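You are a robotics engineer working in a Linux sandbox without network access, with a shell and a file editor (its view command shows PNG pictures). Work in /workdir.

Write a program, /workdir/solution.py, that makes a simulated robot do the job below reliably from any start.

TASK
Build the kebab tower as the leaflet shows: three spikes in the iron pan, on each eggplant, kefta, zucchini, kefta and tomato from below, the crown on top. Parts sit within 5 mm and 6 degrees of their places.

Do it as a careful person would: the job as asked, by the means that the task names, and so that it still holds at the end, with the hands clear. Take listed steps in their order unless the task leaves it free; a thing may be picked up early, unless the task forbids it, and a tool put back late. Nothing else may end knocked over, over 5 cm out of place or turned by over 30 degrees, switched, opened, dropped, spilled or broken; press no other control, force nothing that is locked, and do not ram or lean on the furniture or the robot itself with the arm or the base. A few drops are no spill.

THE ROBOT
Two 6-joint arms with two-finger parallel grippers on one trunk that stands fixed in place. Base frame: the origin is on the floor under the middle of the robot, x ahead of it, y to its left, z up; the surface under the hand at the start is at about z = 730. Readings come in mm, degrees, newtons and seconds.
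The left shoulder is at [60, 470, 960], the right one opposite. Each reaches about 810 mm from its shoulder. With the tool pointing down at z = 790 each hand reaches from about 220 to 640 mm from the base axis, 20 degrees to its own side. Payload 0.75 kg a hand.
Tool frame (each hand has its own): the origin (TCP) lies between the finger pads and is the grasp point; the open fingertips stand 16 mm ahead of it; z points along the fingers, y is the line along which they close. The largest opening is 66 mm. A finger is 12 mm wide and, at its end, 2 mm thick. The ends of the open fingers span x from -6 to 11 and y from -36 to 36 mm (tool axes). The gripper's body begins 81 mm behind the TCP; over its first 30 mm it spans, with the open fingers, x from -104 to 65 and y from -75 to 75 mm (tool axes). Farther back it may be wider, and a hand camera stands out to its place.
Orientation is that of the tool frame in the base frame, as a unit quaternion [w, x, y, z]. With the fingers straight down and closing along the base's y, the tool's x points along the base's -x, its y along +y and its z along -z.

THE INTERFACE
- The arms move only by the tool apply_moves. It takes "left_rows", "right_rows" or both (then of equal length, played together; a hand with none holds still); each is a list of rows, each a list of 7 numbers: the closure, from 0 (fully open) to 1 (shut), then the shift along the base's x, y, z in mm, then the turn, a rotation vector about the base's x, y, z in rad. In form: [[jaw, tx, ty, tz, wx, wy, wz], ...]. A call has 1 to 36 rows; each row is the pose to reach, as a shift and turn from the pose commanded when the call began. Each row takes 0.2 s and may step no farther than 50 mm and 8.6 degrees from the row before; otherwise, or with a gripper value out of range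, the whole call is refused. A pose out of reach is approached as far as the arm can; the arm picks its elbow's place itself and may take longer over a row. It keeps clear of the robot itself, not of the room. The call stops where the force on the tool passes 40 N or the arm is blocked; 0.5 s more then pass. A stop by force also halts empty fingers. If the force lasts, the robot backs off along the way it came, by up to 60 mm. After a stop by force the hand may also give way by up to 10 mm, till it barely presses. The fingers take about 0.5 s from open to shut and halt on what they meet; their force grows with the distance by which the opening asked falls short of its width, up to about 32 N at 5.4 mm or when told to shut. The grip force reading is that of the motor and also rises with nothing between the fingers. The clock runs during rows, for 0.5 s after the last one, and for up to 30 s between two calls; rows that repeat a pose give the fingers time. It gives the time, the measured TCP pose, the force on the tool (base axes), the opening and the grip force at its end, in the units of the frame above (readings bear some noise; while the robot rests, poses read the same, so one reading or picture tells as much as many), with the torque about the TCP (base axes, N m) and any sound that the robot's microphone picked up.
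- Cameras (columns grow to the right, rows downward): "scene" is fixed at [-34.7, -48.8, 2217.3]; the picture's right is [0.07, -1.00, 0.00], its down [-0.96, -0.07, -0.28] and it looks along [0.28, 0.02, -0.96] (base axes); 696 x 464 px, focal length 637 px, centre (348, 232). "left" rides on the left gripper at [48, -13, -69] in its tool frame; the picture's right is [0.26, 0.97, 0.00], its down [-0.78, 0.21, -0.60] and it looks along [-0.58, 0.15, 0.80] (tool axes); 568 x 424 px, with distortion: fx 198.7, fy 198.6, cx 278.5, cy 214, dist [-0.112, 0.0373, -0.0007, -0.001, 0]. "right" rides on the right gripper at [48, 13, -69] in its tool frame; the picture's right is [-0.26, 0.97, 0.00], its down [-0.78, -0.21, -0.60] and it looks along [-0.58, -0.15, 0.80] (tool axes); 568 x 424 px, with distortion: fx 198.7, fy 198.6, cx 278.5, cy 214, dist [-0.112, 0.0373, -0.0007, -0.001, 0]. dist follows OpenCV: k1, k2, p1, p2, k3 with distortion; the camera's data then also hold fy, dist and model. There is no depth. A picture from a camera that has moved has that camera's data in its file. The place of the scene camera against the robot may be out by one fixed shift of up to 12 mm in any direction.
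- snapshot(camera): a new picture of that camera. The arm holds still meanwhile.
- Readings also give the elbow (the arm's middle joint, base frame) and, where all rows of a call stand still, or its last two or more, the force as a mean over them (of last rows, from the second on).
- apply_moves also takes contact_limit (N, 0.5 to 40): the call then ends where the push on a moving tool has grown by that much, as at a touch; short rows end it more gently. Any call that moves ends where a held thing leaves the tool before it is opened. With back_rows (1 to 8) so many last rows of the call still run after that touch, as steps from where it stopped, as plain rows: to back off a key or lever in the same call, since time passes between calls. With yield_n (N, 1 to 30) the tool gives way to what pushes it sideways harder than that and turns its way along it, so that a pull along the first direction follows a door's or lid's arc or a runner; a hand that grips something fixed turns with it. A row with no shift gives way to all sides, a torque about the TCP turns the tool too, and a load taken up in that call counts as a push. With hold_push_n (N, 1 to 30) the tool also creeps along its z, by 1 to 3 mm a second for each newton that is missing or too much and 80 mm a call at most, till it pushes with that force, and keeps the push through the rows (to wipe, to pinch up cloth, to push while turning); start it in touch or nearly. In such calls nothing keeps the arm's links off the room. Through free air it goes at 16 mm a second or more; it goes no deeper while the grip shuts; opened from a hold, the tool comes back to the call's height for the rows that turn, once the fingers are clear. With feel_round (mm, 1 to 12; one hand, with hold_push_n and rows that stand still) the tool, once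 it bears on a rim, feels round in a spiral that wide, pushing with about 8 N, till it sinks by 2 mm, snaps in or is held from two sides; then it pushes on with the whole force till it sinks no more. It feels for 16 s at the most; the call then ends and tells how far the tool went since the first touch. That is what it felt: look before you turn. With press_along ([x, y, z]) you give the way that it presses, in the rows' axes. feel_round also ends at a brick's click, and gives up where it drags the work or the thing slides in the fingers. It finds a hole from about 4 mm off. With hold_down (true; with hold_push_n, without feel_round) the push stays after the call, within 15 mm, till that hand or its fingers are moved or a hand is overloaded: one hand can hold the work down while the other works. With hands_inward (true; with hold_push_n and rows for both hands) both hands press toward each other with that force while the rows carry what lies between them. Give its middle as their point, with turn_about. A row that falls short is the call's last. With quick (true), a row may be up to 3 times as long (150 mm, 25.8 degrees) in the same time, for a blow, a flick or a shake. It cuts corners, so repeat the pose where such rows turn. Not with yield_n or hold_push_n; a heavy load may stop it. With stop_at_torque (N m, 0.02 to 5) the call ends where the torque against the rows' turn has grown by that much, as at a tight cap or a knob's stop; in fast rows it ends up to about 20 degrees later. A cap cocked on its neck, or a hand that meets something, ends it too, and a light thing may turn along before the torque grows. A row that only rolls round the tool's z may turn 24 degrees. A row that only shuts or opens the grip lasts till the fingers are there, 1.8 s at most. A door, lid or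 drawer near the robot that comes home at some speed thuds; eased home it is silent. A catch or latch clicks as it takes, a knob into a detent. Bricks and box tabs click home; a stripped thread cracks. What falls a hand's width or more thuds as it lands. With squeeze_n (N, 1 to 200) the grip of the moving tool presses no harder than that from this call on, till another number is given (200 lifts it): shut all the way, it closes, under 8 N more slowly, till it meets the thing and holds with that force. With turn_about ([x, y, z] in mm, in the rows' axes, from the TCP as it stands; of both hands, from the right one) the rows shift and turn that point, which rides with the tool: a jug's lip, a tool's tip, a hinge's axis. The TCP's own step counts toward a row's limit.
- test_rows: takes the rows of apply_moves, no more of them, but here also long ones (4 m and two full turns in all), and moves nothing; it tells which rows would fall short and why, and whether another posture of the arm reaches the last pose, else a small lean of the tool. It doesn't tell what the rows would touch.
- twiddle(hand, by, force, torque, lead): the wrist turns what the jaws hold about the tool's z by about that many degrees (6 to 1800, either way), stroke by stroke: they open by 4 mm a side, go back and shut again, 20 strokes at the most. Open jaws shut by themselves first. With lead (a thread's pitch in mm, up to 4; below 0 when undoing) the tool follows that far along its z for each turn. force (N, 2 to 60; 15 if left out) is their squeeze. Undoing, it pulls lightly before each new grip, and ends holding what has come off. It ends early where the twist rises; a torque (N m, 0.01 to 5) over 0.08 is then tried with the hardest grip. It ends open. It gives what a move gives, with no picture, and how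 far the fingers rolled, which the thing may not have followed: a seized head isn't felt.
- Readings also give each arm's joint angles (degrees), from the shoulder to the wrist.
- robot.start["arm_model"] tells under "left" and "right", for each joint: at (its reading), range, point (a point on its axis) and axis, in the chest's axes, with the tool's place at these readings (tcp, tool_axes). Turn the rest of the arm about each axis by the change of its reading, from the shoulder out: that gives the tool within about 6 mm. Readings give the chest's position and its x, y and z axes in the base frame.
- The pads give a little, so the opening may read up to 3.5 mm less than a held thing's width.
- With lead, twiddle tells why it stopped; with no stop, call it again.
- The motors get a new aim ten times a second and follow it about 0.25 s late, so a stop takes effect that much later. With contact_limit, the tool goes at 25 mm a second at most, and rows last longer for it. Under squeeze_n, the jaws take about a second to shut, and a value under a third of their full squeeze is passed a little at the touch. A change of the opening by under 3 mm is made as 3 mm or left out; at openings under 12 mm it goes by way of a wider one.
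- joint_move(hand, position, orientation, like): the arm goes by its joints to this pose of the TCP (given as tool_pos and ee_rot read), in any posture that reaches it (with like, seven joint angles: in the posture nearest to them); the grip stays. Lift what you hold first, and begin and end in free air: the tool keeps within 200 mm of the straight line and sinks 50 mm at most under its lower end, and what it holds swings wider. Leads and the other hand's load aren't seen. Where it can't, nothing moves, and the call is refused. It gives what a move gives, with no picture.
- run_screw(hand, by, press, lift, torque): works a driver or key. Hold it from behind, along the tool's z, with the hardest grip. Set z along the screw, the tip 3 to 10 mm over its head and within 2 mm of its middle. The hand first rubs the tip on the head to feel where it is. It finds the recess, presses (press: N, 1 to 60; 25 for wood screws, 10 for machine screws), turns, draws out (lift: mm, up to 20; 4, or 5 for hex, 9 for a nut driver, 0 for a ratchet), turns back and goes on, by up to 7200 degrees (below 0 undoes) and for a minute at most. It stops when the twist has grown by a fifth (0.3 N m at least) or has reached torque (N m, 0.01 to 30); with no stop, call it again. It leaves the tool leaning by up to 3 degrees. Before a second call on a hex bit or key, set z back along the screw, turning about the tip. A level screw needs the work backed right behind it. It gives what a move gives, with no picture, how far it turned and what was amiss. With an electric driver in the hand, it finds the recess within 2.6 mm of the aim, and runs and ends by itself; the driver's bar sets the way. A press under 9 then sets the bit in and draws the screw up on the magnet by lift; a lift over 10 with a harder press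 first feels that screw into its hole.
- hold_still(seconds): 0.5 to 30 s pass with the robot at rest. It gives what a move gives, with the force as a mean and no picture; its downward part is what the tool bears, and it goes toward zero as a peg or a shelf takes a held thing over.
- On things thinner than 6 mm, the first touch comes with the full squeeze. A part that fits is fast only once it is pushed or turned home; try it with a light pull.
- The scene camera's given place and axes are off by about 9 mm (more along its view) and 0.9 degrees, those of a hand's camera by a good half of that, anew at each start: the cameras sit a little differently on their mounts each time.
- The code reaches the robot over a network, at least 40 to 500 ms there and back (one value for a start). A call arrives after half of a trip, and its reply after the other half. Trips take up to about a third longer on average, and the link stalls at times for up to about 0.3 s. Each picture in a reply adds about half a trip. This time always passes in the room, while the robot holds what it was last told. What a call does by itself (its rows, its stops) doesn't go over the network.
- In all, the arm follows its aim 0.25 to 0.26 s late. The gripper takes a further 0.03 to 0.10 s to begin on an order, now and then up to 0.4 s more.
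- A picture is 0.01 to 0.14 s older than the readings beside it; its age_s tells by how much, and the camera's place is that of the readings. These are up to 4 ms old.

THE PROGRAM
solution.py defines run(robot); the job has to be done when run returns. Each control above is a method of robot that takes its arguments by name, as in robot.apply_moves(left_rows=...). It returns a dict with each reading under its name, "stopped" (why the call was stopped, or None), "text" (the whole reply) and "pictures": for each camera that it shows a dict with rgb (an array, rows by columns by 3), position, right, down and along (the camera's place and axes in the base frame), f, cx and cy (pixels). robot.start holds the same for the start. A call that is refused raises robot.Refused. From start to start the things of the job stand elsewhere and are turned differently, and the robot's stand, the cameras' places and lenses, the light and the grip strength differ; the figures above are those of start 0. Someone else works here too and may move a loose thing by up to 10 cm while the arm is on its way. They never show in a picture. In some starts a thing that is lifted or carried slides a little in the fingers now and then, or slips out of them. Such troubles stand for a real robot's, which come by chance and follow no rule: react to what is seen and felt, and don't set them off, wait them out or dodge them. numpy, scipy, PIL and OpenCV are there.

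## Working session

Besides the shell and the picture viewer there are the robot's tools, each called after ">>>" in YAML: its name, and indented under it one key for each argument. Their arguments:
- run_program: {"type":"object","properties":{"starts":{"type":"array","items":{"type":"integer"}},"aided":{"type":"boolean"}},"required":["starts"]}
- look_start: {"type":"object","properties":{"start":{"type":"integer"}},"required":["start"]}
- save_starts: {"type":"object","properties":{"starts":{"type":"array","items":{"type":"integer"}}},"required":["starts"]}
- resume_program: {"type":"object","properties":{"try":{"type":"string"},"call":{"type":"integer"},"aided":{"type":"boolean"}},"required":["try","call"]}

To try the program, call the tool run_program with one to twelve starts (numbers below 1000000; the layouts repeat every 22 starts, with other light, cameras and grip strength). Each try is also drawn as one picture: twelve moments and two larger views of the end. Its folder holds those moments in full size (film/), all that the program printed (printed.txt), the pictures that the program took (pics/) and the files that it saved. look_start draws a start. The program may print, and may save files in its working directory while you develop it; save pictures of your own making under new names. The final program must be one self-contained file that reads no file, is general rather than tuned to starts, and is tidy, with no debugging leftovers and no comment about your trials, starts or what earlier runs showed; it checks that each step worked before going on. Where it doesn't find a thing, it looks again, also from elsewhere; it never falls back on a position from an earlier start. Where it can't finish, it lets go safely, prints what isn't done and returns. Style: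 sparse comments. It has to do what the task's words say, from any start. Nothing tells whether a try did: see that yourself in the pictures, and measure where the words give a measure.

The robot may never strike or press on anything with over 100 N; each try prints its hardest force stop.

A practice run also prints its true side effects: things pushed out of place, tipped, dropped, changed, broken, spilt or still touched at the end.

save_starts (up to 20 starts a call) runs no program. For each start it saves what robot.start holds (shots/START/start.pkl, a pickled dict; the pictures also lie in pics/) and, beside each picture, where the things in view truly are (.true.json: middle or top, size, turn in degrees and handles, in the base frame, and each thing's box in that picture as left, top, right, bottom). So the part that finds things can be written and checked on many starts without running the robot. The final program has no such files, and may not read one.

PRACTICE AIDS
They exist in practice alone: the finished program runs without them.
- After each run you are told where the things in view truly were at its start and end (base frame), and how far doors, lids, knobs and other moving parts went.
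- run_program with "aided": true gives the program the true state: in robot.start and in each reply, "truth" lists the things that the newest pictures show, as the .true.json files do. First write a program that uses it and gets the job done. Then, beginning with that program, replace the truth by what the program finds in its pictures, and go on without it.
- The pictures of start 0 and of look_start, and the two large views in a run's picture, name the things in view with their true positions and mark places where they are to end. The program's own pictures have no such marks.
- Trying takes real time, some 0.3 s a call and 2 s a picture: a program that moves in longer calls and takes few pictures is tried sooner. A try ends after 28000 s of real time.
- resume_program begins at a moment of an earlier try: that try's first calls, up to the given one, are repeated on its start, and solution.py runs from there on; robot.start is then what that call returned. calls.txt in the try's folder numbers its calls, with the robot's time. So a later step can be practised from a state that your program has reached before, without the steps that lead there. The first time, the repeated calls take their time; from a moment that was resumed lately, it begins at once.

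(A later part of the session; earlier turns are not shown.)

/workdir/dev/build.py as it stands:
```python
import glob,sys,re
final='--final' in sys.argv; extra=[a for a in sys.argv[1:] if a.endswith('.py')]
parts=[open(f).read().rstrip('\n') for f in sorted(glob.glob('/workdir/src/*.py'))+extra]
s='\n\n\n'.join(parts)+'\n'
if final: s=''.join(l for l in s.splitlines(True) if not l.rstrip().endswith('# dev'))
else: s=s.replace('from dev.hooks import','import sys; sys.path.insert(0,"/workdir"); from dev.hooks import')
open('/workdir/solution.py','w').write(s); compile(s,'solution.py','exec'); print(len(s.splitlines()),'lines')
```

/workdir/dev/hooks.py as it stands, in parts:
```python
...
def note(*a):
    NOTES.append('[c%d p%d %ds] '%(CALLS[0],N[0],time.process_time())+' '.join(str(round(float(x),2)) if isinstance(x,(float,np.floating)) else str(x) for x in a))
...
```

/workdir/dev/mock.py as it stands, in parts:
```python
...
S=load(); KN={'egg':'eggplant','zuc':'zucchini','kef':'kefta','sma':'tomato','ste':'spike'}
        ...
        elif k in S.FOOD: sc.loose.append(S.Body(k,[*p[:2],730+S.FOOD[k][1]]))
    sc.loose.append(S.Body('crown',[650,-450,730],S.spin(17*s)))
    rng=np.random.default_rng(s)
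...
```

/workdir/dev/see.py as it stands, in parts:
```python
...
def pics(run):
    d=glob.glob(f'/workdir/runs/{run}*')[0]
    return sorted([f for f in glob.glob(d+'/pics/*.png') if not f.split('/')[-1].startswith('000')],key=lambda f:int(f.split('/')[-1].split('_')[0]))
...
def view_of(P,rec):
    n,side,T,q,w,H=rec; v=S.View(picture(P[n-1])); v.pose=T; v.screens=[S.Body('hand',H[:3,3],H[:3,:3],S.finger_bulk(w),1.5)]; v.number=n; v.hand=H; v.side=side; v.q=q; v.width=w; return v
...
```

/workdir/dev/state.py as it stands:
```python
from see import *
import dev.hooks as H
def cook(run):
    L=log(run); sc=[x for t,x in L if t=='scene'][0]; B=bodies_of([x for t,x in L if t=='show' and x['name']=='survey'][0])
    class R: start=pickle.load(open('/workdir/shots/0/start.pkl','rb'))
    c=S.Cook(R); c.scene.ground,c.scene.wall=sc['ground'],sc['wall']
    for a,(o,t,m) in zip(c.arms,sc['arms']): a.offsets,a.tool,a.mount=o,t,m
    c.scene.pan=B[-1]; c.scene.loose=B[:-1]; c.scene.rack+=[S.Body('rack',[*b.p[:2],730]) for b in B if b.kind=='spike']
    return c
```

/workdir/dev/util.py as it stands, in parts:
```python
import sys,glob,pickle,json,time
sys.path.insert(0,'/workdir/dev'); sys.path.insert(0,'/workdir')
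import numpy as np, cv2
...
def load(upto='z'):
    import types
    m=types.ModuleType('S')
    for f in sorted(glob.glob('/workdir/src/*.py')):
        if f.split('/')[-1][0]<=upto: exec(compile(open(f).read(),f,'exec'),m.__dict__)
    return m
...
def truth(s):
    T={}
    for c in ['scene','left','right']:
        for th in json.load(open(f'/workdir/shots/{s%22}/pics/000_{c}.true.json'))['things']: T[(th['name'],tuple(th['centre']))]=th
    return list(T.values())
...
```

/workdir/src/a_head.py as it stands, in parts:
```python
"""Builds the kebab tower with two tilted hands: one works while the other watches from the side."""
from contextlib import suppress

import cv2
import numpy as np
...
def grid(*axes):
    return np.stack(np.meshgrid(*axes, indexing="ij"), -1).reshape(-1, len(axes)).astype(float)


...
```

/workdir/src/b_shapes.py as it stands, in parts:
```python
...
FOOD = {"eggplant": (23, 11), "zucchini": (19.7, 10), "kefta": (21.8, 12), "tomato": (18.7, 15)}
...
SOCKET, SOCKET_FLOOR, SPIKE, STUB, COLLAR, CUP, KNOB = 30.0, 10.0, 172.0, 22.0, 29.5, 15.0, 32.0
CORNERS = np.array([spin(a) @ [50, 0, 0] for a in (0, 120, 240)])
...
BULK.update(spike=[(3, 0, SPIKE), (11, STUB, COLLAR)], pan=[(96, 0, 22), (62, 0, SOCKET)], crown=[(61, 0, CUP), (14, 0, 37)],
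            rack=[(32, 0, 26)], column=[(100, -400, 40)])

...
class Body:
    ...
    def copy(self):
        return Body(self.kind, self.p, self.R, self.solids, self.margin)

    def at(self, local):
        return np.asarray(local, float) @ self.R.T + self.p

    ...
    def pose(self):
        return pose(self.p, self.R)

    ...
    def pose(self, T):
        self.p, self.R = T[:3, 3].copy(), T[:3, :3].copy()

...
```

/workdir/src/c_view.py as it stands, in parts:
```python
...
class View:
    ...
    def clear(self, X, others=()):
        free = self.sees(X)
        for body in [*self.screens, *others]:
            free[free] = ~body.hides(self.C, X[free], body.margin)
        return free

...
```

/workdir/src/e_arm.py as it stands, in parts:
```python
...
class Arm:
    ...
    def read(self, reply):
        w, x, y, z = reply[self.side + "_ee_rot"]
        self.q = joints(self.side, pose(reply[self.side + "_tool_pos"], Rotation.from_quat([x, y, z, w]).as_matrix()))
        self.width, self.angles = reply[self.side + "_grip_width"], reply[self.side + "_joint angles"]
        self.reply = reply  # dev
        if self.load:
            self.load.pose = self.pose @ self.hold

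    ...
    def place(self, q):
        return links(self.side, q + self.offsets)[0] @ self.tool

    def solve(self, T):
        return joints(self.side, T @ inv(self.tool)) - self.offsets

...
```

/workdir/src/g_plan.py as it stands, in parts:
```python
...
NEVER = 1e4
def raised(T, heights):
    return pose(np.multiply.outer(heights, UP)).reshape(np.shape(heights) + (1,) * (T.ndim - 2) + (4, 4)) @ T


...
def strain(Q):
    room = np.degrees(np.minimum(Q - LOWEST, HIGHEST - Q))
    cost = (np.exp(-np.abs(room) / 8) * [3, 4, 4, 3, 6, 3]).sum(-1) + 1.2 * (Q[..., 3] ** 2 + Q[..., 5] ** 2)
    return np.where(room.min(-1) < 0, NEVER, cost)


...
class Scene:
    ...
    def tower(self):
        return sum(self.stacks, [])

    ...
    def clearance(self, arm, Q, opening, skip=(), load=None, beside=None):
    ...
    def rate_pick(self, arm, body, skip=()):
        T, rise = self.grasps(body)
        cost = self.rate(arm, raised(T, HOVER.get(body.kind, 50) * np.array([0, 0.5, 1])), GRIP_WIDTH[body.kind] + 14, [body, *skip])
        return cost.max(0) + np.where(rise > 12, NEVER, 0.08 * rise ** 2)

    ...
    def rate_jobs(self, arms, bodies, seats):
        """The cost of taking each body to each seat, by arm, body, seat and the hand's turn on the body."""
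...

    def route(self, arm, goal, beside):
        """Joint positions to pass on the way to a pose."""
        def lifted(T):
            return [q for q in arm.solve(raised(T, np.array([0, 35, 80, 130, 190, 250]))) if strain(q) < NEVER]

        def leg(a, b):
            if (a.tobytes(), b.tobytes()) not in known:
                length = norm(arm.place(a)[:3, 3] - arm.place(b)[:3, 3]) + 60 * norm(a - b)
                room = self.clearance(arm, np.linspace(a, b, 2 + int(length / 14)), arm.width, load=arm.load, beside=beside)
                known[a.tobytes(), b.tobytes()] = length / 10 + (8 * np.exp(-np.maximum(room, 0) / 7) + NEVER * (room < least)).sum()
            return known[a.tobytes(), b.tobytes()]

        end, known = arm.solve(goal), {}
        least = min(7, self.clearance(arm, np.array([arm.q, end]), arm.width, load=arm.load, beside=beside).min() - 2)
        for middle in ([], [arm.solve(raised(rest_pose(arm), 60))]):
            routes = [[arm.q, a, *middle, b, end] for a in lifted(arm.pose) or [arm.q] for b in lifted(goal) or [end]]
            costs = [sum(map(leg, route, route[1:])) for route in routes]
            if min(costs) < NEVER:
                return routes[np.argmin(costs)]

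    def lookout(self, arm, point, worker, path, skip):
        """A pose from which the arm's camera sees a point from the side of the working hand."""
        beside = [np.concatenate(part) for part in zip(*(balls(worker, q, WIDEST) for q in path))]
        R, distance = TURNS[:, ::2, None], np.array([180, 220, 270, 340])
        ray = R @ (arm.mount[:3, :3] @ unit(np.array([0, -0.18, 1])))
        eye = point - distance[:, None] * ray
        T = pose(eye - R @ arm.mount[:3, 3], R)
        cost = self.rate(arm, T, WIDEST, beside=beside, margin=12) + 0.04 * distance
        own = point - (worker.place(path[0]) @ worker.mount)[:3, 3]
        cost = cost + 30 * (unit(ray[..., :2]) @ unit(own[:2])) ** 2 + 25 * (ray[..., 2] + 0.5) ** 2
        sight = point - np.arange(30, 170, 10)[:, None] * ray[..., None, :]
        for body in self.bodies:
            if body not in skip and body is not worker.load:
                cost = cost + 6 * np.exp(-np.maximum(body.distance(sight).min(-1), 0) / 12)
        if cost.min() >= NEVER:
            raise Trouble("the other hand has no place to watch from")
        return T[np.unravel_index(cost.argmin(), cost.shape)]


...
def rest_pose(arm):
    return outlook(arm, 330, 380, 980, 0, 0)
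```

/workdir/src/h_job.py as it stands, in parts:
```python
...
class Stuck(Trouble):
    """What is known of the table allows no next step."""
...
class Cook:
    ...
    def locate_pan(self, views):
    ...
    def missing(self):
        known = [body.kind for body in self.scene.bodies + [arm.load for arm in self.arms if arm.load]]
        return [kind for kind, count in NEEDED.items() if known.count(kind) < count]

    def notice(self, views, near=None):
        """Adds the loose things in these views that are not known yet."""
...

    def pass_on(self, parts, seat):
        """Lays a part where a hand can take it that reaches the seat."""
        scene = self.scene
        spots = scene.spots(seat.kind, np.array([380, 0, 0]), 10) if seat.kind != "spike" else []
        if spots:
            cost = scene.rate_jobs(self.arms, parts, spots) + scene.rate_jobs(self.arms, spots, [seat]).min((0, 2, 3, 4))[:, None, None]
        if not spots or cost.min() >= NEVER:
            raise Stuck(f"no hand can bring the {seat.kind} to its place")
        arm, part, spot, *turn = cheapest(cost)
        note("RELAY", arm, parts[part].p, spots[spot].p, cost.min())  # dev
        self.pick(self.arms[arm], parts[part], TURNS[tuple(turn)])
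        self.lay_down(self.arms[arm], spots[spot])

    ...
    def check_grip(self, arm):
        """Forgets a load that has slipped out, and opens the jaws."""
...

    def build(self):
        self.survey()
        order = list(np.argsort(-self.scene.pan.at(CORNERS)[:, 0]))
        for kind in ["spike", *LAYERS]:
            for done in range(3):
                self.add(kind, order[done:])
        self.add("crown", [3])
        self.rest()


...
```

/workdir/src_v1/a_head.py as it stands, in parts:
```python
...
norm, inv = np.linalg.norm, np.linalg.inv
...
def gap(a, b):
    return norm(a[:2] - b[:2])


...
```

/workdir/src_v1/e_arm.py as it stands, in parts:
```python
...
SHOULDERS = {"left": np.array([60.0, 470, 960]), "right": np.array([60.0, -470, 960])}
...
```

```bash
cd /workdir && tail -5 /tmp/mock5.txt | cut -c1-200; echo; tail -3 /tmp/mock6.txt | cut -c1-200; python3 - <<'E'
import sys; sys.path.insert(0,'dev')
from util import *
for s in (5,6):
    print(s,[(t['name'][:4],[round(x) for x in t['centre']]) for t in truth(s) if t['name'][:3] in('iro','zuc','ste','egg')])
import pickle
print([(k,T[:3,3].round()) for k,T in pickle.load(open('/tmp/mock6.pkl','rb'))[0]])
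E
```

```text
[c0 p0 54s] FETCH spike 2 [ 488. -227.  734.] costs [5.78]
[c0 p0 54s]   pick right heading 30.0 tilt 30.0 rise 0.0
[c0 p0 54s]   gripped 4.3 of 5.3 miss [-0.  0. -0.] 0
[c0 p0 54s]   approach cost 3.86 height 0.0 heading 24.0 [ 52.5   60.1   34.02 -16.    59.97  33.35]
[c0 p0 54s] TROUBLE there is no free way for the right arm

[c0 p0 75s]   approach cost 12.0 height 54.25 heading -66.0 [-54.49  60.    45.48 -15.87  31.07  21.88]
[c0 p0 76s] FETCH zucchini 2 [628. -84. 740.] costs [10005.55]
[c0 p0 81s] TROUBLE no hand can bring the zucchini to its place
5 [('iron', [539, -3, 745]), ('stee', [486, -172, 820]), ('stee', [488, -227, 820]), ('stee', [491, -282, 820]), ('eggp', [301, 281, 741]), ('eggp', [313, 74, 741]), ('eggp', [603, 438, 741]), ('zucc', [390, 354, 748]), ('zucc', [508, 333, 748]), ('zucc', [269, -13, 740])]
6 [('iron', [480, -90, 745]), ('stee', [538, -266, 820]), ('stee', [539, -321, 820]), ('stee', [540, -376, 820]), ('eggp', [308, 292, 746]), ('eggp', [484, 81, 749]), ('eggp', [304, 56, 749]), ('zucc', [416, 226, 748]), ('zucc', [643, 328, 740]), ('zucc', [628, -84, 740])]
[('kefta', array([ 369., -419.,  742.])), ('kefta', array([ 287., -465.,  742.])), ('zucchini', array([628., -84., 740.])), ('kefta', array([ 530., -469.,  742.])), ('crown', array([ 650., -450.,  730.])), ('tomato', array([523., 206., 745.])), ('tomato', array([299., 372., 745.])), ('tomato', array([297., 166., 745.]))]
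```

```bash
cd /workdir && cat > dev/ed.py <<'E'
def sub(f,a,b,c=1):
    f=f if '/' in f else [x for x in __import__('glob').glob('/workdir/src/*.py') if x.split('/')[-1][0]==f][0]
    s=open(f).read(); assert a in s,(f,a); open(f,'w').write(s.replace(a,b,c))
def cut(f,a,b,new):
    f=f if '/' in f else [x for x in __import__('glob').glob('/workdir/src/*.py') if x.split('/')[-1][0]==f][0]
    s=open(f).read(); i=s.index(a); j=s.index(b,i) if b else len(s); open(f,'w').write(s[:i]+new+s[j:])
E
python3 - <<'E'
import sys; sys.path.insert(0,'/workdir/dev')
from ed import *
cut('g','    def route(','    def lookout(','''    def route(self, arm, goal, beside):
        """Joint positions to pass on the way to a pose."""
        def leg(a, b):
            if (a.tobytes(), b.tobytes()) not in known:
                length = norm(arm.place(a)[:3, 3] - arm.place(b)[:3, 3]) + 60 * norm(a - b)
                room = self.clearance(arm, np.linspace(a, b, 2 + int(length / 12)), arm.width, load=arm.load, beside=beside)
                known[a.tobytes(), b.tobytes()] = length / 10 + (8 * np.exp(-np.maximum(room, 0) / 7) + NEVER * (room < least)).sum()
            return known[a.tobytes(), b.tobytes()]

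        def around(q, shifts):
            return [q] + [near for near in arm.solve(pose(shifts) @ arm.place(q)) if strain(near) < NEVER and leg(q, near) < NEVER]

        end, known = arm.solve(goal), {}
        least = min(7, self.clearance(arm, np.array([arm.q, end]), arm.width, load=arm.load, beside=beside).min() - 2)
        upward, aside = grid([0], [0], [35, 80, 130, 190, 250]), grid([-90, -40, 0], [-80, 0, 80], [15, 70, 150])
        for shifts, middle in ((upward, []), (aside, []), (aside, [arm.solve(raised(rest_pose(arm), 60))])):
            routes = [[arm.q, a, *middle, b, end] for a in around(arm.q, shifts) for b in around(end, shifts)]
            costs = [sum(map(leg, route, route[1:])) for route in routes]
            if min(costs) < NEVER:
                return routes[np.argmin(costs)]

''')
sub('h','''        order = list(np.argsort(-self.scene.pan.at(CORNERS)[:, 0]))
''','''        self.clear_site()
        order = list(np.argsort(-norm(self.scene.pan.at(CORNERS) - SHOULDERS["right"], axis=1)))
''')
sub('h','''    def build(self):
''','''    def clear_site(self):
        """Moves the parts that no hand could take once the tower stands in the way."""
        scene, future = self.scene, copy(self.scene)
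        future.loose, future.stacks = [], [[Body("skewer", scene.pan.at(corner))] for corner in CORNERS]
        for part in list(scene.loose):
            if part.kind in FOOD and min(future.rate_pick(arm, part).min() for arm in self.arms) > 25:
                try:
                    self.pass_on([part], future=future)
                except Trouble as trouble:
                    note("TROUBLE", trouble)  # dev
                    for arm in self.arms:
                        self.check_grip(arm)

    def build(self):
''')
cut('h','    def pass_on(','        arm, part, spot, *turn','''    def pass_on(self, parts, seat=None, future=None):
        """Lays a part where a hand can take it that reaches the seat, or that has room beside the future tower."""
        scene, kind = self.scene, parts[0].kind
        spots = scene.spots(kind, np.array([380, 0, 0]), 10) if kind != "spike" else []
        if spots:
            if seat:
                onward = scene.rate_jobs(self.arms, spots, [seat]).min((0, 2, 3, 4))
            else:
                onward = np.array([min(future.rate_pick(arm, spot).min() for arm in self.arms) for spot in spots])
            cost = scene.rate_jobs(self.arms, parts, spots) + onward[:, None, None]
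        if not spots or cost.min() >= NEVER:
            raise Stuck(f"no hand can bring the {kind} to its place")
''')
sub('a','from contextlib import suppress\n','from contextlib import suppress\nfrom copy import copy\n')
sub('b','rack=[(32, 0, 26)]','skewer=[(23, 0, 130), (3, 0, SOCKET_FLOOR + SPIKE)], rack=[(32, 0, 26)]')
sub('/workdir/dev/mock.py',"    sc.loose.append(S.Body('crown'","""    sp=[b for b in sc.loose if b.kind=='spike']
    if len(sp)==2: sc.loose.append(S.Body('spike',sp[1].p+(sp[1].p-sp[0].p)*(1 if S.gap(sp[0].p,sp[1].p)<70 else -.5)))
    sc.loose.append(S.Body('crown'""")
E
(python3 dev/mock.py 0 2 4 6 8 10 12 14 16 18 > /tmp/m0.txt 2>&1 &  python3 dev/mock.py 1 3 5 7 9 11 13 15 17 19 > /tmp/m1.txt 2>&1; wait); cat /tmp/m0.txt /tmp/m1.txt | cut -c1-200
```

```text
0 ok relays 0 rows 2572 t 45 [0, 0, 0, 17, 29, 29, 54, 17, 17, 29, 17, 17, 27, 16, 16, 15, 15, 15, 0]
2 ok relays 0 rows 2645 t 44 [0, 0, 0, 65, 29, 29, 54, 17, 17, 17, 17, 17, 16, 16, 16, 15, 15, 15, 0]
4 ok relays 0 rows 2568 t 29 [0, 0, 0, 89, 29, 29, 66, 17, 17, 54, 17, 17, 27, 16, 16, 15, 15, 15, 0]
6 ok relays 1 rows 2718 t 46 [0, 0, 0, 0, 29, 29, 29, 41, 17, 17, 66, 17, 17, 16, 16, 16, 15, 15, 15, 0]
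8 ok relays 0 rows 2690 t 56 [0, 0, 0, 5, 29, 29, 54, 17, 17, 29, 17, 29, 16, 16, 16, 15, 15, 15, 0]
10 ok relays 0 rows 2661 t 39 [0, 0, 0, 65, 29, 29, 41, 17, 17, 17, 17, 17, 16, 16, 16, 15, 15, 15, 0]
12 ok relays 0 rows 2626 t 27 [0, 0, 0, 77, 29, 29, 66, 17, 17, 29, 17, 17, 27, 16, 16, 15, 15, 15, 0]
14 ok relays 0 rows 2688 t 31 [0, 0, 0, 101, 29, 17, 54, 17, 17, 66, 17, 41, 16, 16, 16, 15, 15, 15, 0]
16 ok relays 0 rows 2629 t 49 [0, 0, 0, 29, 29, 29, 17, 17, 17, 17, 17, 17, 16, 16, 16, 15, 15, 15, 0]
18 ok relays 0 rows 2622 t 27 [0, 0, 0, 29, 65, 29, 41, 17, 17, 17, 17, 17, 16, 16, 16, 15, 15, 15, 0]
1 ok relays 0 rows 2499 t 45 [0, 0, 0, 65, 29, 29, 41, 17, 17, 17, 17, 17, 16, 16, 16, 15, 15, 15, 0]
3 ok relays 0 rows 2673 t 24 [0, 0, 0, 113, 29, 29, 78, 17, 17, 66, 17, 17, 38, 16, 16, 15, 15, 15, 0]
5 ok relays 0 rows 2535 t 29 [0, 0, 0, 89, 29, 29, 78, 17, 17, 54, 17, 17, 38, 16, 16, 15, 15, 15, 0]
7 ok relays 0 rows 2558 t 27 [0, 0, 0, 89, 29, 17, 66, 17, 17, 54, 17, 17, 16, 16, 16, 15, 15, 15, 0]
9 ok relays 0 rows 2743 t 56 [0, 0, 0, 29, 29, 29, 17, 17, 17, 17, 17, 17, 16, 16, 16, 15, 15, 15, 0]
11 ok relays 0 rows 2595 t 44 [0, 0, 0, 29, 29, 29, 41, 17, 17, 17, 17, 17, 16, 16, 16, 15, 15, 15, 0]
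13 ok relays 0 rows 2615 t 24 [0, 0, 0, 89, 29, 29, 78, 17, 17, 41, 17, 29, 38, 16, 16, 15, 15, 15, 0]
15 ok relays 0 rows 2624 t 28 [0, 0, 0, 89, 29, 17, 54, 17, 17, 29, 17, 41, 16, 16, 16, 15, 15, 15, 0]
17 ok relays 2 rows 2757 t 44 [0, 0, 0, 113, 29, 29, 78, 17, 17, 66, 17, 0, 17, 38, 16, 16, 15, 15, 0, 15, 0]
19 ok relays 0 rows 2639 t 53 [0, 0, 0, 29, 29, 29, 41, 17, 17, 17, 17, 54, 16, 16, 16, 15, 15, 15, 0]
```

```bash
cd /workdir && cat > dev/t19.py <<'E'
from state import *
for run in sys.argv[1:]:
    c=cook(run); P=pics(run); x=[x for t,x in log(run) if t=='show' and x['name']=='survey'][0]
    V=[view_of(P,r) for r in x['views']]; c.scene.loose=[]; c.scene.rack=[]; H.NOTES.clear(); t=time.time()
    c.locate_pan(V); c.notice(V); print(run,time.time()-t,c.missing())
    T=truth(int(run.split('start')[1]))
    for b in c.scene.loose:
        t=min(T,key=lambda t:S.gap(np.array(t['centre']),b.p)); print(' ',b.kind,b.p,round(b.lean),round(b.score,2),t['name'][:5],b.p-t['centre'] if S.gap(np.array(t['centre']),b.p)<20 else '')
E
python3 dev/t19.py 011_start0 011_start1
```

```text
011_start0 7.044522762298584 []
  kefta [ 341.5  -338.29  752.15] 3 0.99 kefta [-0.5  -0.29  2.15]
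  kefta [ 293.16 -132.32  747.2 ] 11 0.94 kefta [ 0.16 -0.32  1.2 ]
  kefta [ 268.68 -270.75  742.92] 1 0.95 kefta [-0.32  0.25  0.92]
  kefta [ 351.05 -448.94  743.24] 1 1.0 kefta [-0.95  0.06  1.24]
  tomato [482.49 188.09 747.27] 5 1.0 eggpl 
  eggplant [367.4  246.03 746.09] 5 0.94 eggpl [ 2.4  -0.97 -2.91]
  eggplant [304.52 395.   746.67] 12 0.94 eggpl [ 1.52 -1.    0.67]
  tomato [282.93 222.94 744.71] 2 1.0 eggpl 
  zucchini [480.73 327.3  748.9 ] 0 1.0 zucch [ 1.73 -0.7   0.9 ]
  kefta [334.2  -47.15 743.35] 0 1.0 kefta [ 1.2  -0.15  1.35]
  eggplant [320.21 108.17 740.48] 2 0.97 eggpl [ 0.21 -1.83 -0.52]
  zucchini [277.69  24.55 740.71] 0 0.99 zucch [-0.31 -0.45  0.71]
  tomato [484.77 268.82 751.49] 2 1.0 zucch 
  kefta [ 472.38 -423.84  742.58] 1 0.99 kefta [-0.62 -0.84  0.58]
  zucchini [638.31 354.8  740.51] 1 0.98 zucch [ 3.31 -0.2   0.51]
  spike [ 588.18 -266.28  734.2 ] 1 0.91 steel [  0.18  -1.28 -85.8 ]
  spike [ 571.13 -157.28  734.17] 0 0.86 steel [  0.13  -1.28 -85.83]
  spike [ 579.52 -211.83  734.1 ] 0 0.84 steel [  0.52  -0.83 -85.9 ]
  crown [ 637.18 -430.41  730.48] 0 0.8 kefta 
011_start1 6.865404844284058 ['eggplant']
  tomato [532.75 408.73 742.72] 6 1.0 eggpl 
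  zucchini [322.73  86.53 740.2 ] 1 0.99 zucch [-0.27 -0.47  0.2 ]
  eggplant [367.44 236.55 748.06] 4 0.96 eggpl [ 1.44 -1.45 -0.94]
  zucchini [271.1  238.15 740.49] 1 0.95 zucch [1.1  0.15 0.49]
  kefta [ 425.85 -314.74  750.66] 1 1.0 kefta [-3.15 -1.74  0.66]
  kefta [ 360.49 -461.1   742.21] 2 1.0 kefta [-3.51 -1.1   0.21]
  kefta [320.93 -68.35 742.73] 2 1.0 kefta [-1.07 -1.35  0.73]
  tomato [456.64 238.04 747.1 ] 1 1.0 eggpl 
  kefta [292.07   1.31 742.71] 3 0.99 kefta [-0.93 -0.69  0.71]
  kefta [ 461.02 -441.96  742.02] 1 1.0 kefta [-3.98 -1.96  0.02]
  eggplant [537.65 260.07 747.83] 1 0.99 eggpl [ 1.65 -2.93 -1.17]
  zucchini [683.63 307.71 739.15] 0 1.0 zucch [ 1.63 -3.29 -0.85]
  tomato [616.43 -67.82 744.26] 3 1.0 steel 
  kefta [ 705.6  -240.93  742.65] 2 0.97 kefta [-5.4  -2.93  0.65]
  spike [ 532.12 -195.5   733.85] 1 0.9 steel [ -2.88  -2.5  -86.15]
  spike [ 541.24 -140.88  734.13] 0 0.89 steel [ -1.76  -1.88 -85.87]
  spike [ 523.48 -249.82  733.8 ] 0 0.86 steel [ -3.52  -1.82 -86.2 ]
  crown [ 628.89 -475.97  729.54] 0 0.79 kefta 
```

```bash
cd /workdir && python3 dev/build.py
```

```text
1421 lines
```

>>> run_program:
  starts: [0,1,2,3,4,5,6,7]

```text
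start 0: the program ran to its end; ended at 723 s after 400 calls; force stops 0; side effects: none; picture: runs/012_start0/film.png
truly, at the start (base frame, mm): iron drip pan middle [496.0, 5.0, 745.0], turned -81.0 degrees; steel spike middle [571.0, -156.0, 820.0], turned -81.0 degrees; steel spike middle [579.0, -211.0, 820.0], turned -81.0 degrees; steel spike middle [588.0, -265.0, 820.0], turned -81.0 degrees; eggplant round middle [303.0, 396.0, 746.0], turned 58.0 degrees; eggplant round middle [320.0, 110.0, 741.0], turned -89.0 degrees; eggplant round middle [365.0, 247.0, 749.0], turned 28.0 degrees; kefta patty middle [293.0, -132.0, 746.0], turned 128.0 degrees; kefta patty middle [352.0, -449.0, 742.0], turned 75.0 degrees; kefta patty middle [333.0, -47.0, 742.0], turned -134.0 degrees; zucchini round middle [479.0, 328.0, 748.0], turned -91.0 degrees; zucchini round middle [635.0, 355.0, 740.0], turned -5.0 degrees; zucchini round middle [278.0, 25.0, 740.0], turned 161.0 degrees; kefta patty middle [269.0, -271.0, 742.0], turned 27.0 degrees; kefta patty middle [473.0, -423.0, 742.0], turned -164.0 degrees; kefta patty middle [342.0, -338.0, 750.0], turned -169.0 degrees
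truly, at the end (base frame, mm): iron drip pan middle [496.0, 5.0, 745.0], turned -81.0 degrees; steel spike middle [478.0, -41.0, 826.0], turned -60.0 degrees; steel spike middle [546.0, 13.0, 826.0], turned -53.0 degrees; steel spike middle [465.0, 45.0, 826.0], turned -51.0 degrees; eggplant round middle [466.0, 44.0, 781.0], turned -89.0 degrees; eggplant round middle [477.0, -40.0, 781.0], turned -114.0 degrees; eggplant round middle [546.0, 12.0, 781.0], turned -61.0 degrees; kefta patty middle [466.0, 44.0, 804.0], turned 160.0 degrees; kefta patty middle [352.0, -449.0, 742.0], turned 75.0 degrees; kefta patty middle [546.0, 12.0, 804.0], turned -129.0 degrees; zucchini round middle [466.0, 45.0, 826.0], turned -97.0 degrees; zucchini round middle [546.0, 12.0, 826.0], turned -69.0 degrees; zucchini round middle [477.0, -41.0, 826.0], turned 136.0 degrees; kefta patty middle [253.0, -274.0, 742.0], turned 58.0 degrees; kefta patty middle [477.0, -42.0, 804.0], turned 174.0 degrees; kefta patty middle [546.0, 12.0, 848.0], turned 132.0 degrees
Trying again: there is no room for this grip on the eggplant.
Trying again: the kefta was not gripped.
Trying again: the kefta was not gripped.
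Trying again: the kefta was not gripped.
Trying again: the kefta is not where it was.
Trying again: the kefta was not gripped.
Trying again: the right arm stopped short (None).
Not done: the kefta could not be fitted

start 1: the program ran to its end; ended at 874 s after 446 calls; force stops 0; side effects: kt kefta b2 is still touched; picture: runs/012_start1/film.png
truly, at the start (base frame, mm): iron drip pan middle [479.0, 25.0, 745.0], turned -89.0 degrees; steel spike middle [543.0, -139.0, 820.0], turned -99.0 degrees; steel spike middle [535.0, -193.0, 820.0], turned -99.0 degrees; steel spike middle [527.0, -248.0, 820.0], turned -99.0 degrees; eggplant round middle [273.0, 401.0, 741.0], turned -132.0 degrees; eggplant round middle [366.0, 238.0, 749.0], turned 97.0 degrees; eggplant round middle [536.0, 263.0, 749.0], turned 41.0 degrees; kefta patty middle [429.0, -313.0, 750.0], turned -3.0 degrees; kefta patty middle [364.0, -460.0, 742.0], turned -84.0 degrees; kefta patty middle [711.0, -238.0, 742.0], turned 138.0 degrees; zucchini round middle [682.0, 311.0, 740.0], turned -46.0 degrees; zucchini round middle [270.0, 238.0, 740.0], turned -172.0 degrees; zucchini round middle [323.0, 87.0, 740.0], turned 173.0 degrees; kefta patty middle [293.0, 2.0, 742.0], turned 11.0 degrees; kefta patty middle [322.0, -67.0, 742.0], turned -77.0 degrees; kefta patty middle [465.0, -440.0, 742.0], turned -145.0 degrees
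truly, at the end (base frame, mm): iron drip pan middle [479.0, 25.0, 745.0], turned -89.0 degrees; steel spike middle [529.0, 26.0, 826.0], turned -33.0 degrees; steel spike middle [453.0, 68.0, 826.0], turned -31.0 degrees; steel spike middle [454.0, -18.0, 826.0], turned -74.0 degrees; eggplant round middle [453.0, 68.0, 781.0], turned 102.0 degrees; eggplant round middle [454.0, -19.0, 781.0], turned -141.0 degrees; eggplant round middle [529.0, 25.0, 781.0], turned -8.0 degrees; kefta patty middle [429.0, -313.0, 750.0], turned -3.0 degrees; kefta patty middle [364.0, -460.0, 742.0], turned -84.0 degrees; kefta patty middle [455.0, -19.0, 804.0], turned 162.0 degrees; zucchini round middle [455.0, 68.0, 826.0], turned -81.0 degrees; zucchini round middle [528.0, 25.0, 826.0], turned -100.0 degrees; zucchini round middle [454.0, -19.0, 826.0], turned 155.0 degrees; kefta patty middle [528.0, 26.0, 804.0], turned -1.0 degrees; kefta patty middle [452.0, 67.0, 804.0], turned -58.0 degrees; kefta patty middle [331.0, -380.0, 970.0], turned 147.0 degrees
Trying again: the kefta can't reach its place as it is held.
Trying again: the kefta can't reach its place as it is held.
Trying again: the kefta can't reach its place as it is held.
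Trying again: the kefta can't reach its place as it is held.
Trying again: the kefta can't reach its place as it is held.
Trying again: the kefta can't reach its place as it is held.
Trying again: the kefta can't reach its place as it is held.
Not done: the kefta could not be fitted

start 2: the program ran to its end; ended at 826 s after 515 calls; force stops 0; side effects: kt kefta b0 is still touched; picture: runs/012_start2/film.png
truly, at the start (base frame, mm): iron drip pan middle [480.0, 10.0, 745.0], turned -90.0 degrees; steel spike middle [567.0, -148.0, 820.0], turned -98.0 degrees; steel spike middle [560.0, -202.0, 820.0], turned -98.0 degrees; eggplant round middle [420.0, 223.0, 749.0], turned -175.0 degrees; eggplant round middle [326.0, 174.0, 741.0], turned 4.0 degrees; eggplant round middle [330.0, -21.0, 741.0], turned 43.0 degrees; kefta patty middle [327.0, 71.0, 742.0], turned 97.0 degrees; kefta patty middle [297.0, -273.0, 748.0], turned 151.0 degrees; kefta patty middle [396.0, -384.0, 746.0], turned -4.0 degrees; zucchini round middle [635.0, 98.0, 740.0], turned -109.0 degrees; zucchini round middle [497.0, 269.0, 748.0], turned 28.0 degrees; zucchini round middle [473.0, 440.0, 740.0], turned 77.0 degrees; kefta patty middle [267.0, -184.0, 742.0], turned 81.0 degrees; kefta patty middle [481.0, -370.0, 747.0], turned -95.0 degrees; kefta patty middle [484.0, -271.0, 747.0], turned 155.0 degrees; small tomato middle [287.0, 429.0, 745.0], turned 158.0 degrees
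truly, at the end (base frame, mm): iron drip pan middle [480.0, 10.0, 745.0], turned -90.0 degrees; steel spike middle [455.0, 53.0, 826.0], turned -62.0 degrees; steel spike middle [530.0, 10.0, 826.0], turned -44.0 degrees; steel spike middle [455.0, -33.0, 826.0], turned -74.0 degrees; eggplant round middle [455.0, 54.0, 781.0], turned -127.0 degrees; eggplant round middle [454.0, -33.0, 781.0], turned 11.0 degrees; eggplant round middle [529.0, 11.0, 781.0], turned 48.0 degrees; kefta patty middle [530.0, 10.0, 804.0], turned 87.0 degrees; kefta patty middle [297.0, -273.0, 748.0], turned 151.0 degrees; kefta patty middle [396.0, -384.0, 746.0], turned -4.0 degrees; zucchini round middle [635.0, 98.0, 740.0], turned -109.0 degrees; zucchini round middle [497.0, 269.0, 748.0], turned 28.0 degrees; zucchini round middle [473.0, 440.0, 740.0], turned 77.0 degrees; kefta patty middle [459.0, 51.0, 962.0], turned 99.0 degrees; kefta patty middle [481.0, -370.0, 747.0], turned -95.0 degrees; kefta patty middle [484.0, -271.0, 747.0], turned 155.0 degrees
Trying again: the kefta does not go in.
Trying again: the kefta does not go in.
Trying again: the kefta does not go in.
Trying again: the kefta does not go in.
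Trying again: the kefta does not go in.
Trying again: the kefta does not go in.
Trying again: the kefta does not go in.
Not done: the kefta could not be fitted

start 3: the program ran to its end; ended at 916 s after 487 calls; force stops 0; side effects: kt kefta a2 is still touched; picture: runs/012_start3/film.png
truly, at the start (base frame, mm): iron drip pan middle [553.0, 5.0, 745.0], turned -94.0 degrees; steel spike middle [587.0, -142.0, 820.0], turned -79.0 degrees; steel spike middle [598.0, -196.0, 820.0], turned -79.0 degrees; steel spike middle [608.0, -250.0, 820.0], turned -79.0 degrees; eggplant round middle [358.0, 58.0, 741.0], turned 112.0 degrees; eggplant round middle [506.0, 318.0, 749.0], turned 161.0 degrees; eggplant round middle [317.0, 312.0, 741.0], turned 75.0 degrees; kefta patty middle [340.0, -28.0, 742.0], turned 96.0 degrees; kefta patty middle [416.0, -452.0, 742.0], turned 141.0 degrees; kefta patty middle [347.0, -257.0, 748.0], turned -52.0 degrees; zucchini round middle [666.0, 147.0, 740.0], turned -180.0 degrees; zucchini round middle [614.0, 434.0, 740.0], turned -17.0 degrees; zucchini round middle [459.0, 151.0, 748.0], turned -57.0 degrees; kefta patty middle [479.0, -324.0, 750.0], turned -4.0 degrees; kefta patty middle [347.0, -103.0, 742.0], turned -144.0 degrees; kefta patty middle [544.0, -418.0, 742.0], turned 121.0 degrees
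truly, at the end (base frame, mm): iron drip pan middle [553.0, 5.0, 745.0], turned -94.0 degrees; steel spike middle [602.0, 1.0, 826.0], turned -43.0 degrees; steel spike middle [531.0, 50.0, 826.0], turned -35.0 degrees; steel spike middle [525.0, -37.0, 826.0], turned -54.0 degrees; eggplant round middle [525.0, -37.0, 781.0], turned 94.0 degrees; eggplant round middle [531.0, 50.0, 781.0], turned 65.0 degrees; eggplant round middle [602.0, 0.0, 781.0], turned -57.0 degrees; kefta patty middle [602.0, 0.0, 804.0], turned 42.0 degrees; kefta patty middle [603.0, 1.0, 848.0], turned 93.0 degrees; kefta patty middle [322.0, -385.0, 964.0], turned -27.0 degrees; zucchini round middle [603.0, 0.0, 826.0], turned 127.0 degrees; zucchini round middle [524.0, -37.0, 826.0], turned -83.0 degrees; zucchini round middle [532.0, 49.0, 826.0], turned -81.0 degrees; kefta patty middle [530.0, 50.0, 848.0], turned -40.0 degrees; kefta patty middle [531.0, 50.0, 804.0], turned -120.0 degrees; kefta patty middle [524.0, -38.0, 804.0], turned 115.0 degrees
Trying again: the kefta can't reach its place as it is held.
Trying again: the kefta can't reach its place as it is held.
Trying again: the kefta can't reach its place as it is held.
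Trying again: the kefta can't reach its place as it is held.
Trying again: the kefta can't reach its place as it is held.
Trying again: the kefta can't reach its place as it is held.
Trying again: the kefta can't reach its place as it is held.
Not done: the kefta could not be fitted

start 4: the program ran to its end; ended at 983 s after 472 calls; force stops 0; side effects: kt kefta b2 is still touched; picture: runs/012_start4/film.png
truly, at the start (base frame, mm): iron drip pan middle [505.0, 15.0, 745.0], turned -98.0 degrees; steel spike middle [548.0, -148.0, 820.0], turned -90.0 degrees; steel spike middle [548.0, -203.0, 820.0], turned -90.0 degrees; steel spike middle [549.0, -258.0, 820.0], turned -90.0 degrees; eggplant round middle [397.0, 289.0, 749.0], turned 2.0 degrees; eggplant round middle [438.0, 190.0, 749.0], turned 33.0 degrees; eggplant round middle [292.0, 129.0, 744.0], turned 121.0 degrees; kefta patty middle [276.0, -300.0, 742.0], turned 61.0 degrees; kefta patty middle [664.0, -299.0, 742.0], turned 104.0 degrees; kefta patty middle [531.0, -358.0, 742.0], turned 84.0 degrees; zucchini round middle [443.0, 397.0, 745.0], turned 173.0 degrees; zucchini round middle [338.0, 431.0, 740.0], turned -56.0 degrees; zucchini round middle [276.0, 250.0, 740.0], turned 84.0 degrees; kefta patty middle [342.0, 44.0, 742.0], turned 130.0 degrees; kefta patty middle [326.0, -50.0, 742.0], turned -94.0 degrees; kefta patty middle [637.0, -186.0, 742.0], turned -11.0 degrees
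truly, at the end (base frame, mm): iron drip pan middle [505.0, 15.0, 745.0], turned -98.0 degrees; steel spike middle [486.0, 61.0, 826.0], turned -30.0 degrees; steel spike middle [474.0, -25.0, 826.0], turned -65.0 degrees; eggplant round middle [555.0, 9.0, 781.0], turned -153.0 degrees; eggplant round middle [486.0, 60.0, 781.0], turned 81.0 degrees; eggplant round middle [475.0, -26.0, 781.0], turned 128.0 degrees; kefta patty middle [556.0, 9.0, 848.0], turned -17.0 degrees; kefta patty middle [554.0, 9.0, 804.0], turned 136.0 degrees; kefta patty middle [531.0, -358.0, 742.0], turned 84.0 degrees; zucchini round middle [486.0, 61.0, 826.0], turned 46.0 degrees; zucchini round middle [475.0, -25.0, 826.0], turned 142.0 degrees; zucchini round middle [554.0, 9.0, 826.0], turned -156.0 degrees; kefta patty middle [474.0, -24.0, 804.0], turned 106.0 degrees; kefta patty middle [486.0, 62.0, 804.0], turned -82.0 degrees; kefta patty middle [324.0, -382.0, 970.0], turned -20.0 degrees; small tomato middle [617.0, 360.0, 745.0], turned -28.0 degrees
Trying again: the kefta was not gripped.
Trying again: the kefta can't reach its place as it is held.
Trying again: the kefta can't reach its place as it is held.
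Trying again: the kefta can't reach its place as it is held.
Trying again: the kefta can't reach its place as it is held.
Trying again: the kefta can't reach its place as it is held.
Trying again: the kefta can't reach its place as it is held.
Not done: the kefta could not be fitted

start 5: the program ran to its end; ended at 811 s after 414 calls; force stops 0; side effects: kt kefta a0 is still touched; picture: runs/012_start5/film.png
truly, at the start (base frame, mm): iron drip pan middle [539.0, -3.0, 745.0], turned -86.0 degrees; steel spike middle [486.0, -172.0, 820.0], turned -88.0 degrees; steel spike middle [488.0, -227.0, 820.0], turned -88.0 degrees; steel spike middle [491.0, -282.0, 820.0], turned -88.0 degrees; eggplant round middle [301.0, 281.0, 741.0], turned -29.0 degrees; eggplant round middle [313.0, 74.0, 741.0], turned 109.0 degrees; eggplant round middle [603.0, 438.0, 741.0], turned -39.0 degrees; kefta patty middle [282.0, -138.0, 747.0], turned -38.0 degrees; kefta patty middle [282.0, -262.0, 750.0], turned -141.0 degrees; kefta patty middle [279.0, -335.0, 750.0], turned -152.0 degrees; zucchini round middle [390.0, 354.0, 748.0], turned 72.0 degrees; zucchini round middle [508.0, 333.0, 748.0], turned -41.0 degrees; zucchini round middle [269.0, -13.0, 740.0], turned 83.0 degrees; kefta patty middle [337.0, -30.0, 742.0], turned 171.0 degrees; kefta patty middle [384.0, -319.0, 750.0], turned -74.0 degrees; kefta patty middle [645.0, -316.0, 742.0], turned 159.0 degrees
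truly, at the end (base frame, mm): iron drip pan middle [539.0, -3.0, 745.0], turned -86.0 degrees; steel spike middle [589.0, 0.0, 826.0], turned -32.0 degrees; steel spike middle [511.0, 39.0, 826.0], turned -28.0 degrees; steel spike middle [517.0, -48.0, 826.0], turned -68.0 degrees; eggplant round middle [588.0, 1.0, 781.0], turned -149.0 degrees; eggplant round middle [517.0, -48.0, 781.0], turned 75.0 degrees; eggplant round middle [512.0, 38.0, 781.0], turned -128.0 degrees; kefta patty middle [514.0, 32.0, 972.0], turned -61.0 degrees; kefta patty middle [282.0, -262.0, 750.0], turned -141.0 degrees; kefta patty middle [279.0, -335.0, 750.0], turned -152.0 degrees; zucchini round middle [390.0, 354.0, 748.0], turned 72.0 degrees; zucchini round middle [508.0, 333.0, 748.0], turned -41.0 degrees; zucchini round middle [269.0, -13.0, 740.0], turned 83.0 degrees; kefta patty middle [588.0, 0.0, 804.0], turned -129.0 degrees; kefta patty middle [384.0, -319.0, 750.0], turned -74.0 degrees; kefta patty middle [645.0, -316.0, 742.0], turned 159.0 degrees
Trying again: the kefta is not where it was.
Trying again: the kefta is not where it was.
Trying again: there is no room for this grip on the kefta.
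Trying again: the kefta does not go in.
Trying again: the kefta does not go in.
Trying again: the kefta does not go in.
Trying again: the kefta does not go in.
Not done: the kefta could not be fitted

start 6: the program ran to its end; ended at 1296 s after 653 calls; force stops 0; side effects: kt crown is still touched; picture: runs/012_start6/film.png
truly, at the start (base frame, mm): iron drip pan middle [480.0, -90.0, 745.0], turned -90.0 degrees; steel spike middle [538.0, -266.0, 820.0], turned -89.0 degrees; steel spike middle [539.0, -321.0, 820.0], turned -89.0 degrees; steel spike middle [540.0, -376.0, 820.0], turned -89.0 degrees; eggplant round middle [308.0, 292.0, 746.0], turned 147.0 degrees; eggplant round middle [484.0, 81.0, 749.0], turned -72.0 degrees; eggplant round middle [304.0, 56.0, 749.0], turned -1.0 degrees; kefta patty middle [369.0, -419.0, 750.0], turned 71.0 degrees; kefta patty middle [542.0, -560.0, 742.0], turned -70.0 degrees; kefta patty middle [287.0, -465.0, 745.0], turned -169.0 degrees; zucchini round middle [416.0, 226.0, 748.0], turned -178.0 degrees; zucchini round middle [643.0, 328.0, 740.0], turned -38.0 degrees; zucchini round middle [628.0, -84.0, 740.0], turned 23.0 degrees; kefta patty middle [612.0, -267.0, 742.0], turned 0.0 degrees; kefta patty middle [305.0, -183.0, 742.0], turned -40.0 degrees; kefta patty middle [530.0, -469.0, 742.0], turned 156.0 degrees
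truly, at the end (base frame, mm): iron drip pan middle [480.0, -90.0, 745.0], turned -90.0 degrees; steel spike middle [530.0, -90.0, 826.0], turned -41.0 degrees; steel spike middle [455.0, -47.0, 826.0], turned -29.0 degrees; steel spike middle [455.0, -133.0, 826.0], turned -59.0 degrees; eggplant round middle [454.0, -46.0, 781.0], turned 2.0 degrees; eggplant round middle [530.0, -91.0, 781.0], turned -12.0 degrees; eggplant round middle [456.0, -133.0, 781.0], turned -67.0 degrees; kefta patty middle [455.0, -46.0, 848.0], turned 29.0 degrees; kefta patty middle [529.0, -90.0, 804.0], turned -52.0 degrees; kefta patty middle [456.0, -133.0, 848.0], turned 82.0 degrees; zucchini round middle [530.0, -90.0, 826.0], turned -119.0 degrees; zucchini round middle [454.0, -47.0, 826.0], turned -68.0 degrees; zucchini round middle [454.0, -133.0, 826.0], turned 29.0 degrees; kefta patty middle [454.0, -133.0, 804.0], turned 28.0 degrees; kefta patty middle [455.0, -47.0, 804.0], turned -23.0 degrees; kefta patty middle [530.0, -89.0, 848.0], turned 180.0 degrees
Trying again: there is no room for this grip on the kefta.
Trying again: the crown is not to be made out in the hand.
Trying again: the crown is not to be made out in the hand.
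Trying again: the crown is not to be made out in the hand.
Trying again: the crown is not to be made out in the hand.
Trying again: the crown is not to be made out in the hand.
Trying again: the place for the crown is not to be made out.
Not done: the crown could not be fitted

start 7: the program ran to its end; ended at 1445 s after 658 calls; force stops 0; side effects: kt crown is still touched; picture: runs/012_start7/film.png
truly, at the start (base frame, mm): iron drip pan middle [521.0, -24.0, 745.0], turned -89.0 degrees; steel spike middle [569.0, -202.0, 820.0], turned -76.0 degrees; steel spike middle [582.0, -255.0, 820.0], turned -76.0 degrees; steel spike middle [595.0, -308.0, 820.0], turned -76.0 degrees; eggplant round middle [619.0, 255.0, 747.0], turned -122.0 degrees; eggplant round middle [395.0, 251.0, 749.0], turned 105.0 degrees; eggplant round middle [347.0, -93.0, 741.0], turned 38.0 degrees; kefta patty middle [350.0, -188.0, 750.0], turned 53.0 degrees; kefta patty middle [483.0, -197.0, 750.0], turned 114.0 degrees; kefta patty middle [520.0, -494.0, 742.0], turned 110.0 degrees; zucchini round middle [371.0, 40.0, 740.0], turned 129.0 degrees; zucchini round middle [365.0, 351.0, 744.0], turned -126.0 degrees; zucchini round middle [458.0, 115.0, 748.0], turned 93.0 degrees; kefta patty middle [501.0, -397.0, 750.0], turned 133.0 degrees; kefta patty middle [352.0, -368.0, 750.0], turned 18.0 degrees; kefta patty middle [679.0, -180.0, 742.0], turned -22.0 degrees
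truly, at the end (base frame, mm): iron drip pan middle [521.0, -24.0, 745.0], turned -89.0 degrees; steel spike middle [495.0, 19.0, 826.0], turned -52.0 degrees; steel spike middle [571.0, -23.0, 826.0], turned -54.0 degrees; steel spike middle [496.0, -67.0, 826.0], turned -54.0 degrees; eggplant round middle [496.0, -67.0, 781.0], turned -128.0 degrees; eggplant round middle [495.0, 19.0, 781.0], turned 165.0 degrees; eggplant round middle [571.0, -23.0, 781.0], turned -15.0 degrees; kefta patty middle [496.0, 20.0, 848.0], turned -14.0 degrees; kefta patty middle [571.0, -24.0, 804.0], turned 90.0 degrees; kefta patty middle [496.0, -68.0, 848.0], turned -172.0 degrees; zucchini round middle [497.0, -66.0, 826.0], turned 112.0 degrees; zucchini round middle [571.0, -24.0, 826.0], turned 79.0 degrees; zucchini round middle [497.0, 19.0, 826.0], turned 81.0 degrees; kefta patty middle [497.0, -66.0, 804.0], turned -137.0 degrees; kefta patty middle [572.0, -23.0, 848.0], turned -37.0 degrees; kefta patty middle [496.0, 19.0, 804.0], turned -45.0 degrees
Trying again: the place for the crown is not to be made out.
Trying again: the pan is not to be seen.
Trying again: the place for the crown is not to be made out.
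Trying again: the place for the crown is not to be made out.
Trying again: the place for the crown is not to be made out.
Trying again: the place for the crown is not to be made out.
Trying again: the place for the crown is not to be made out.
Not done: the crown could not be fitted
```

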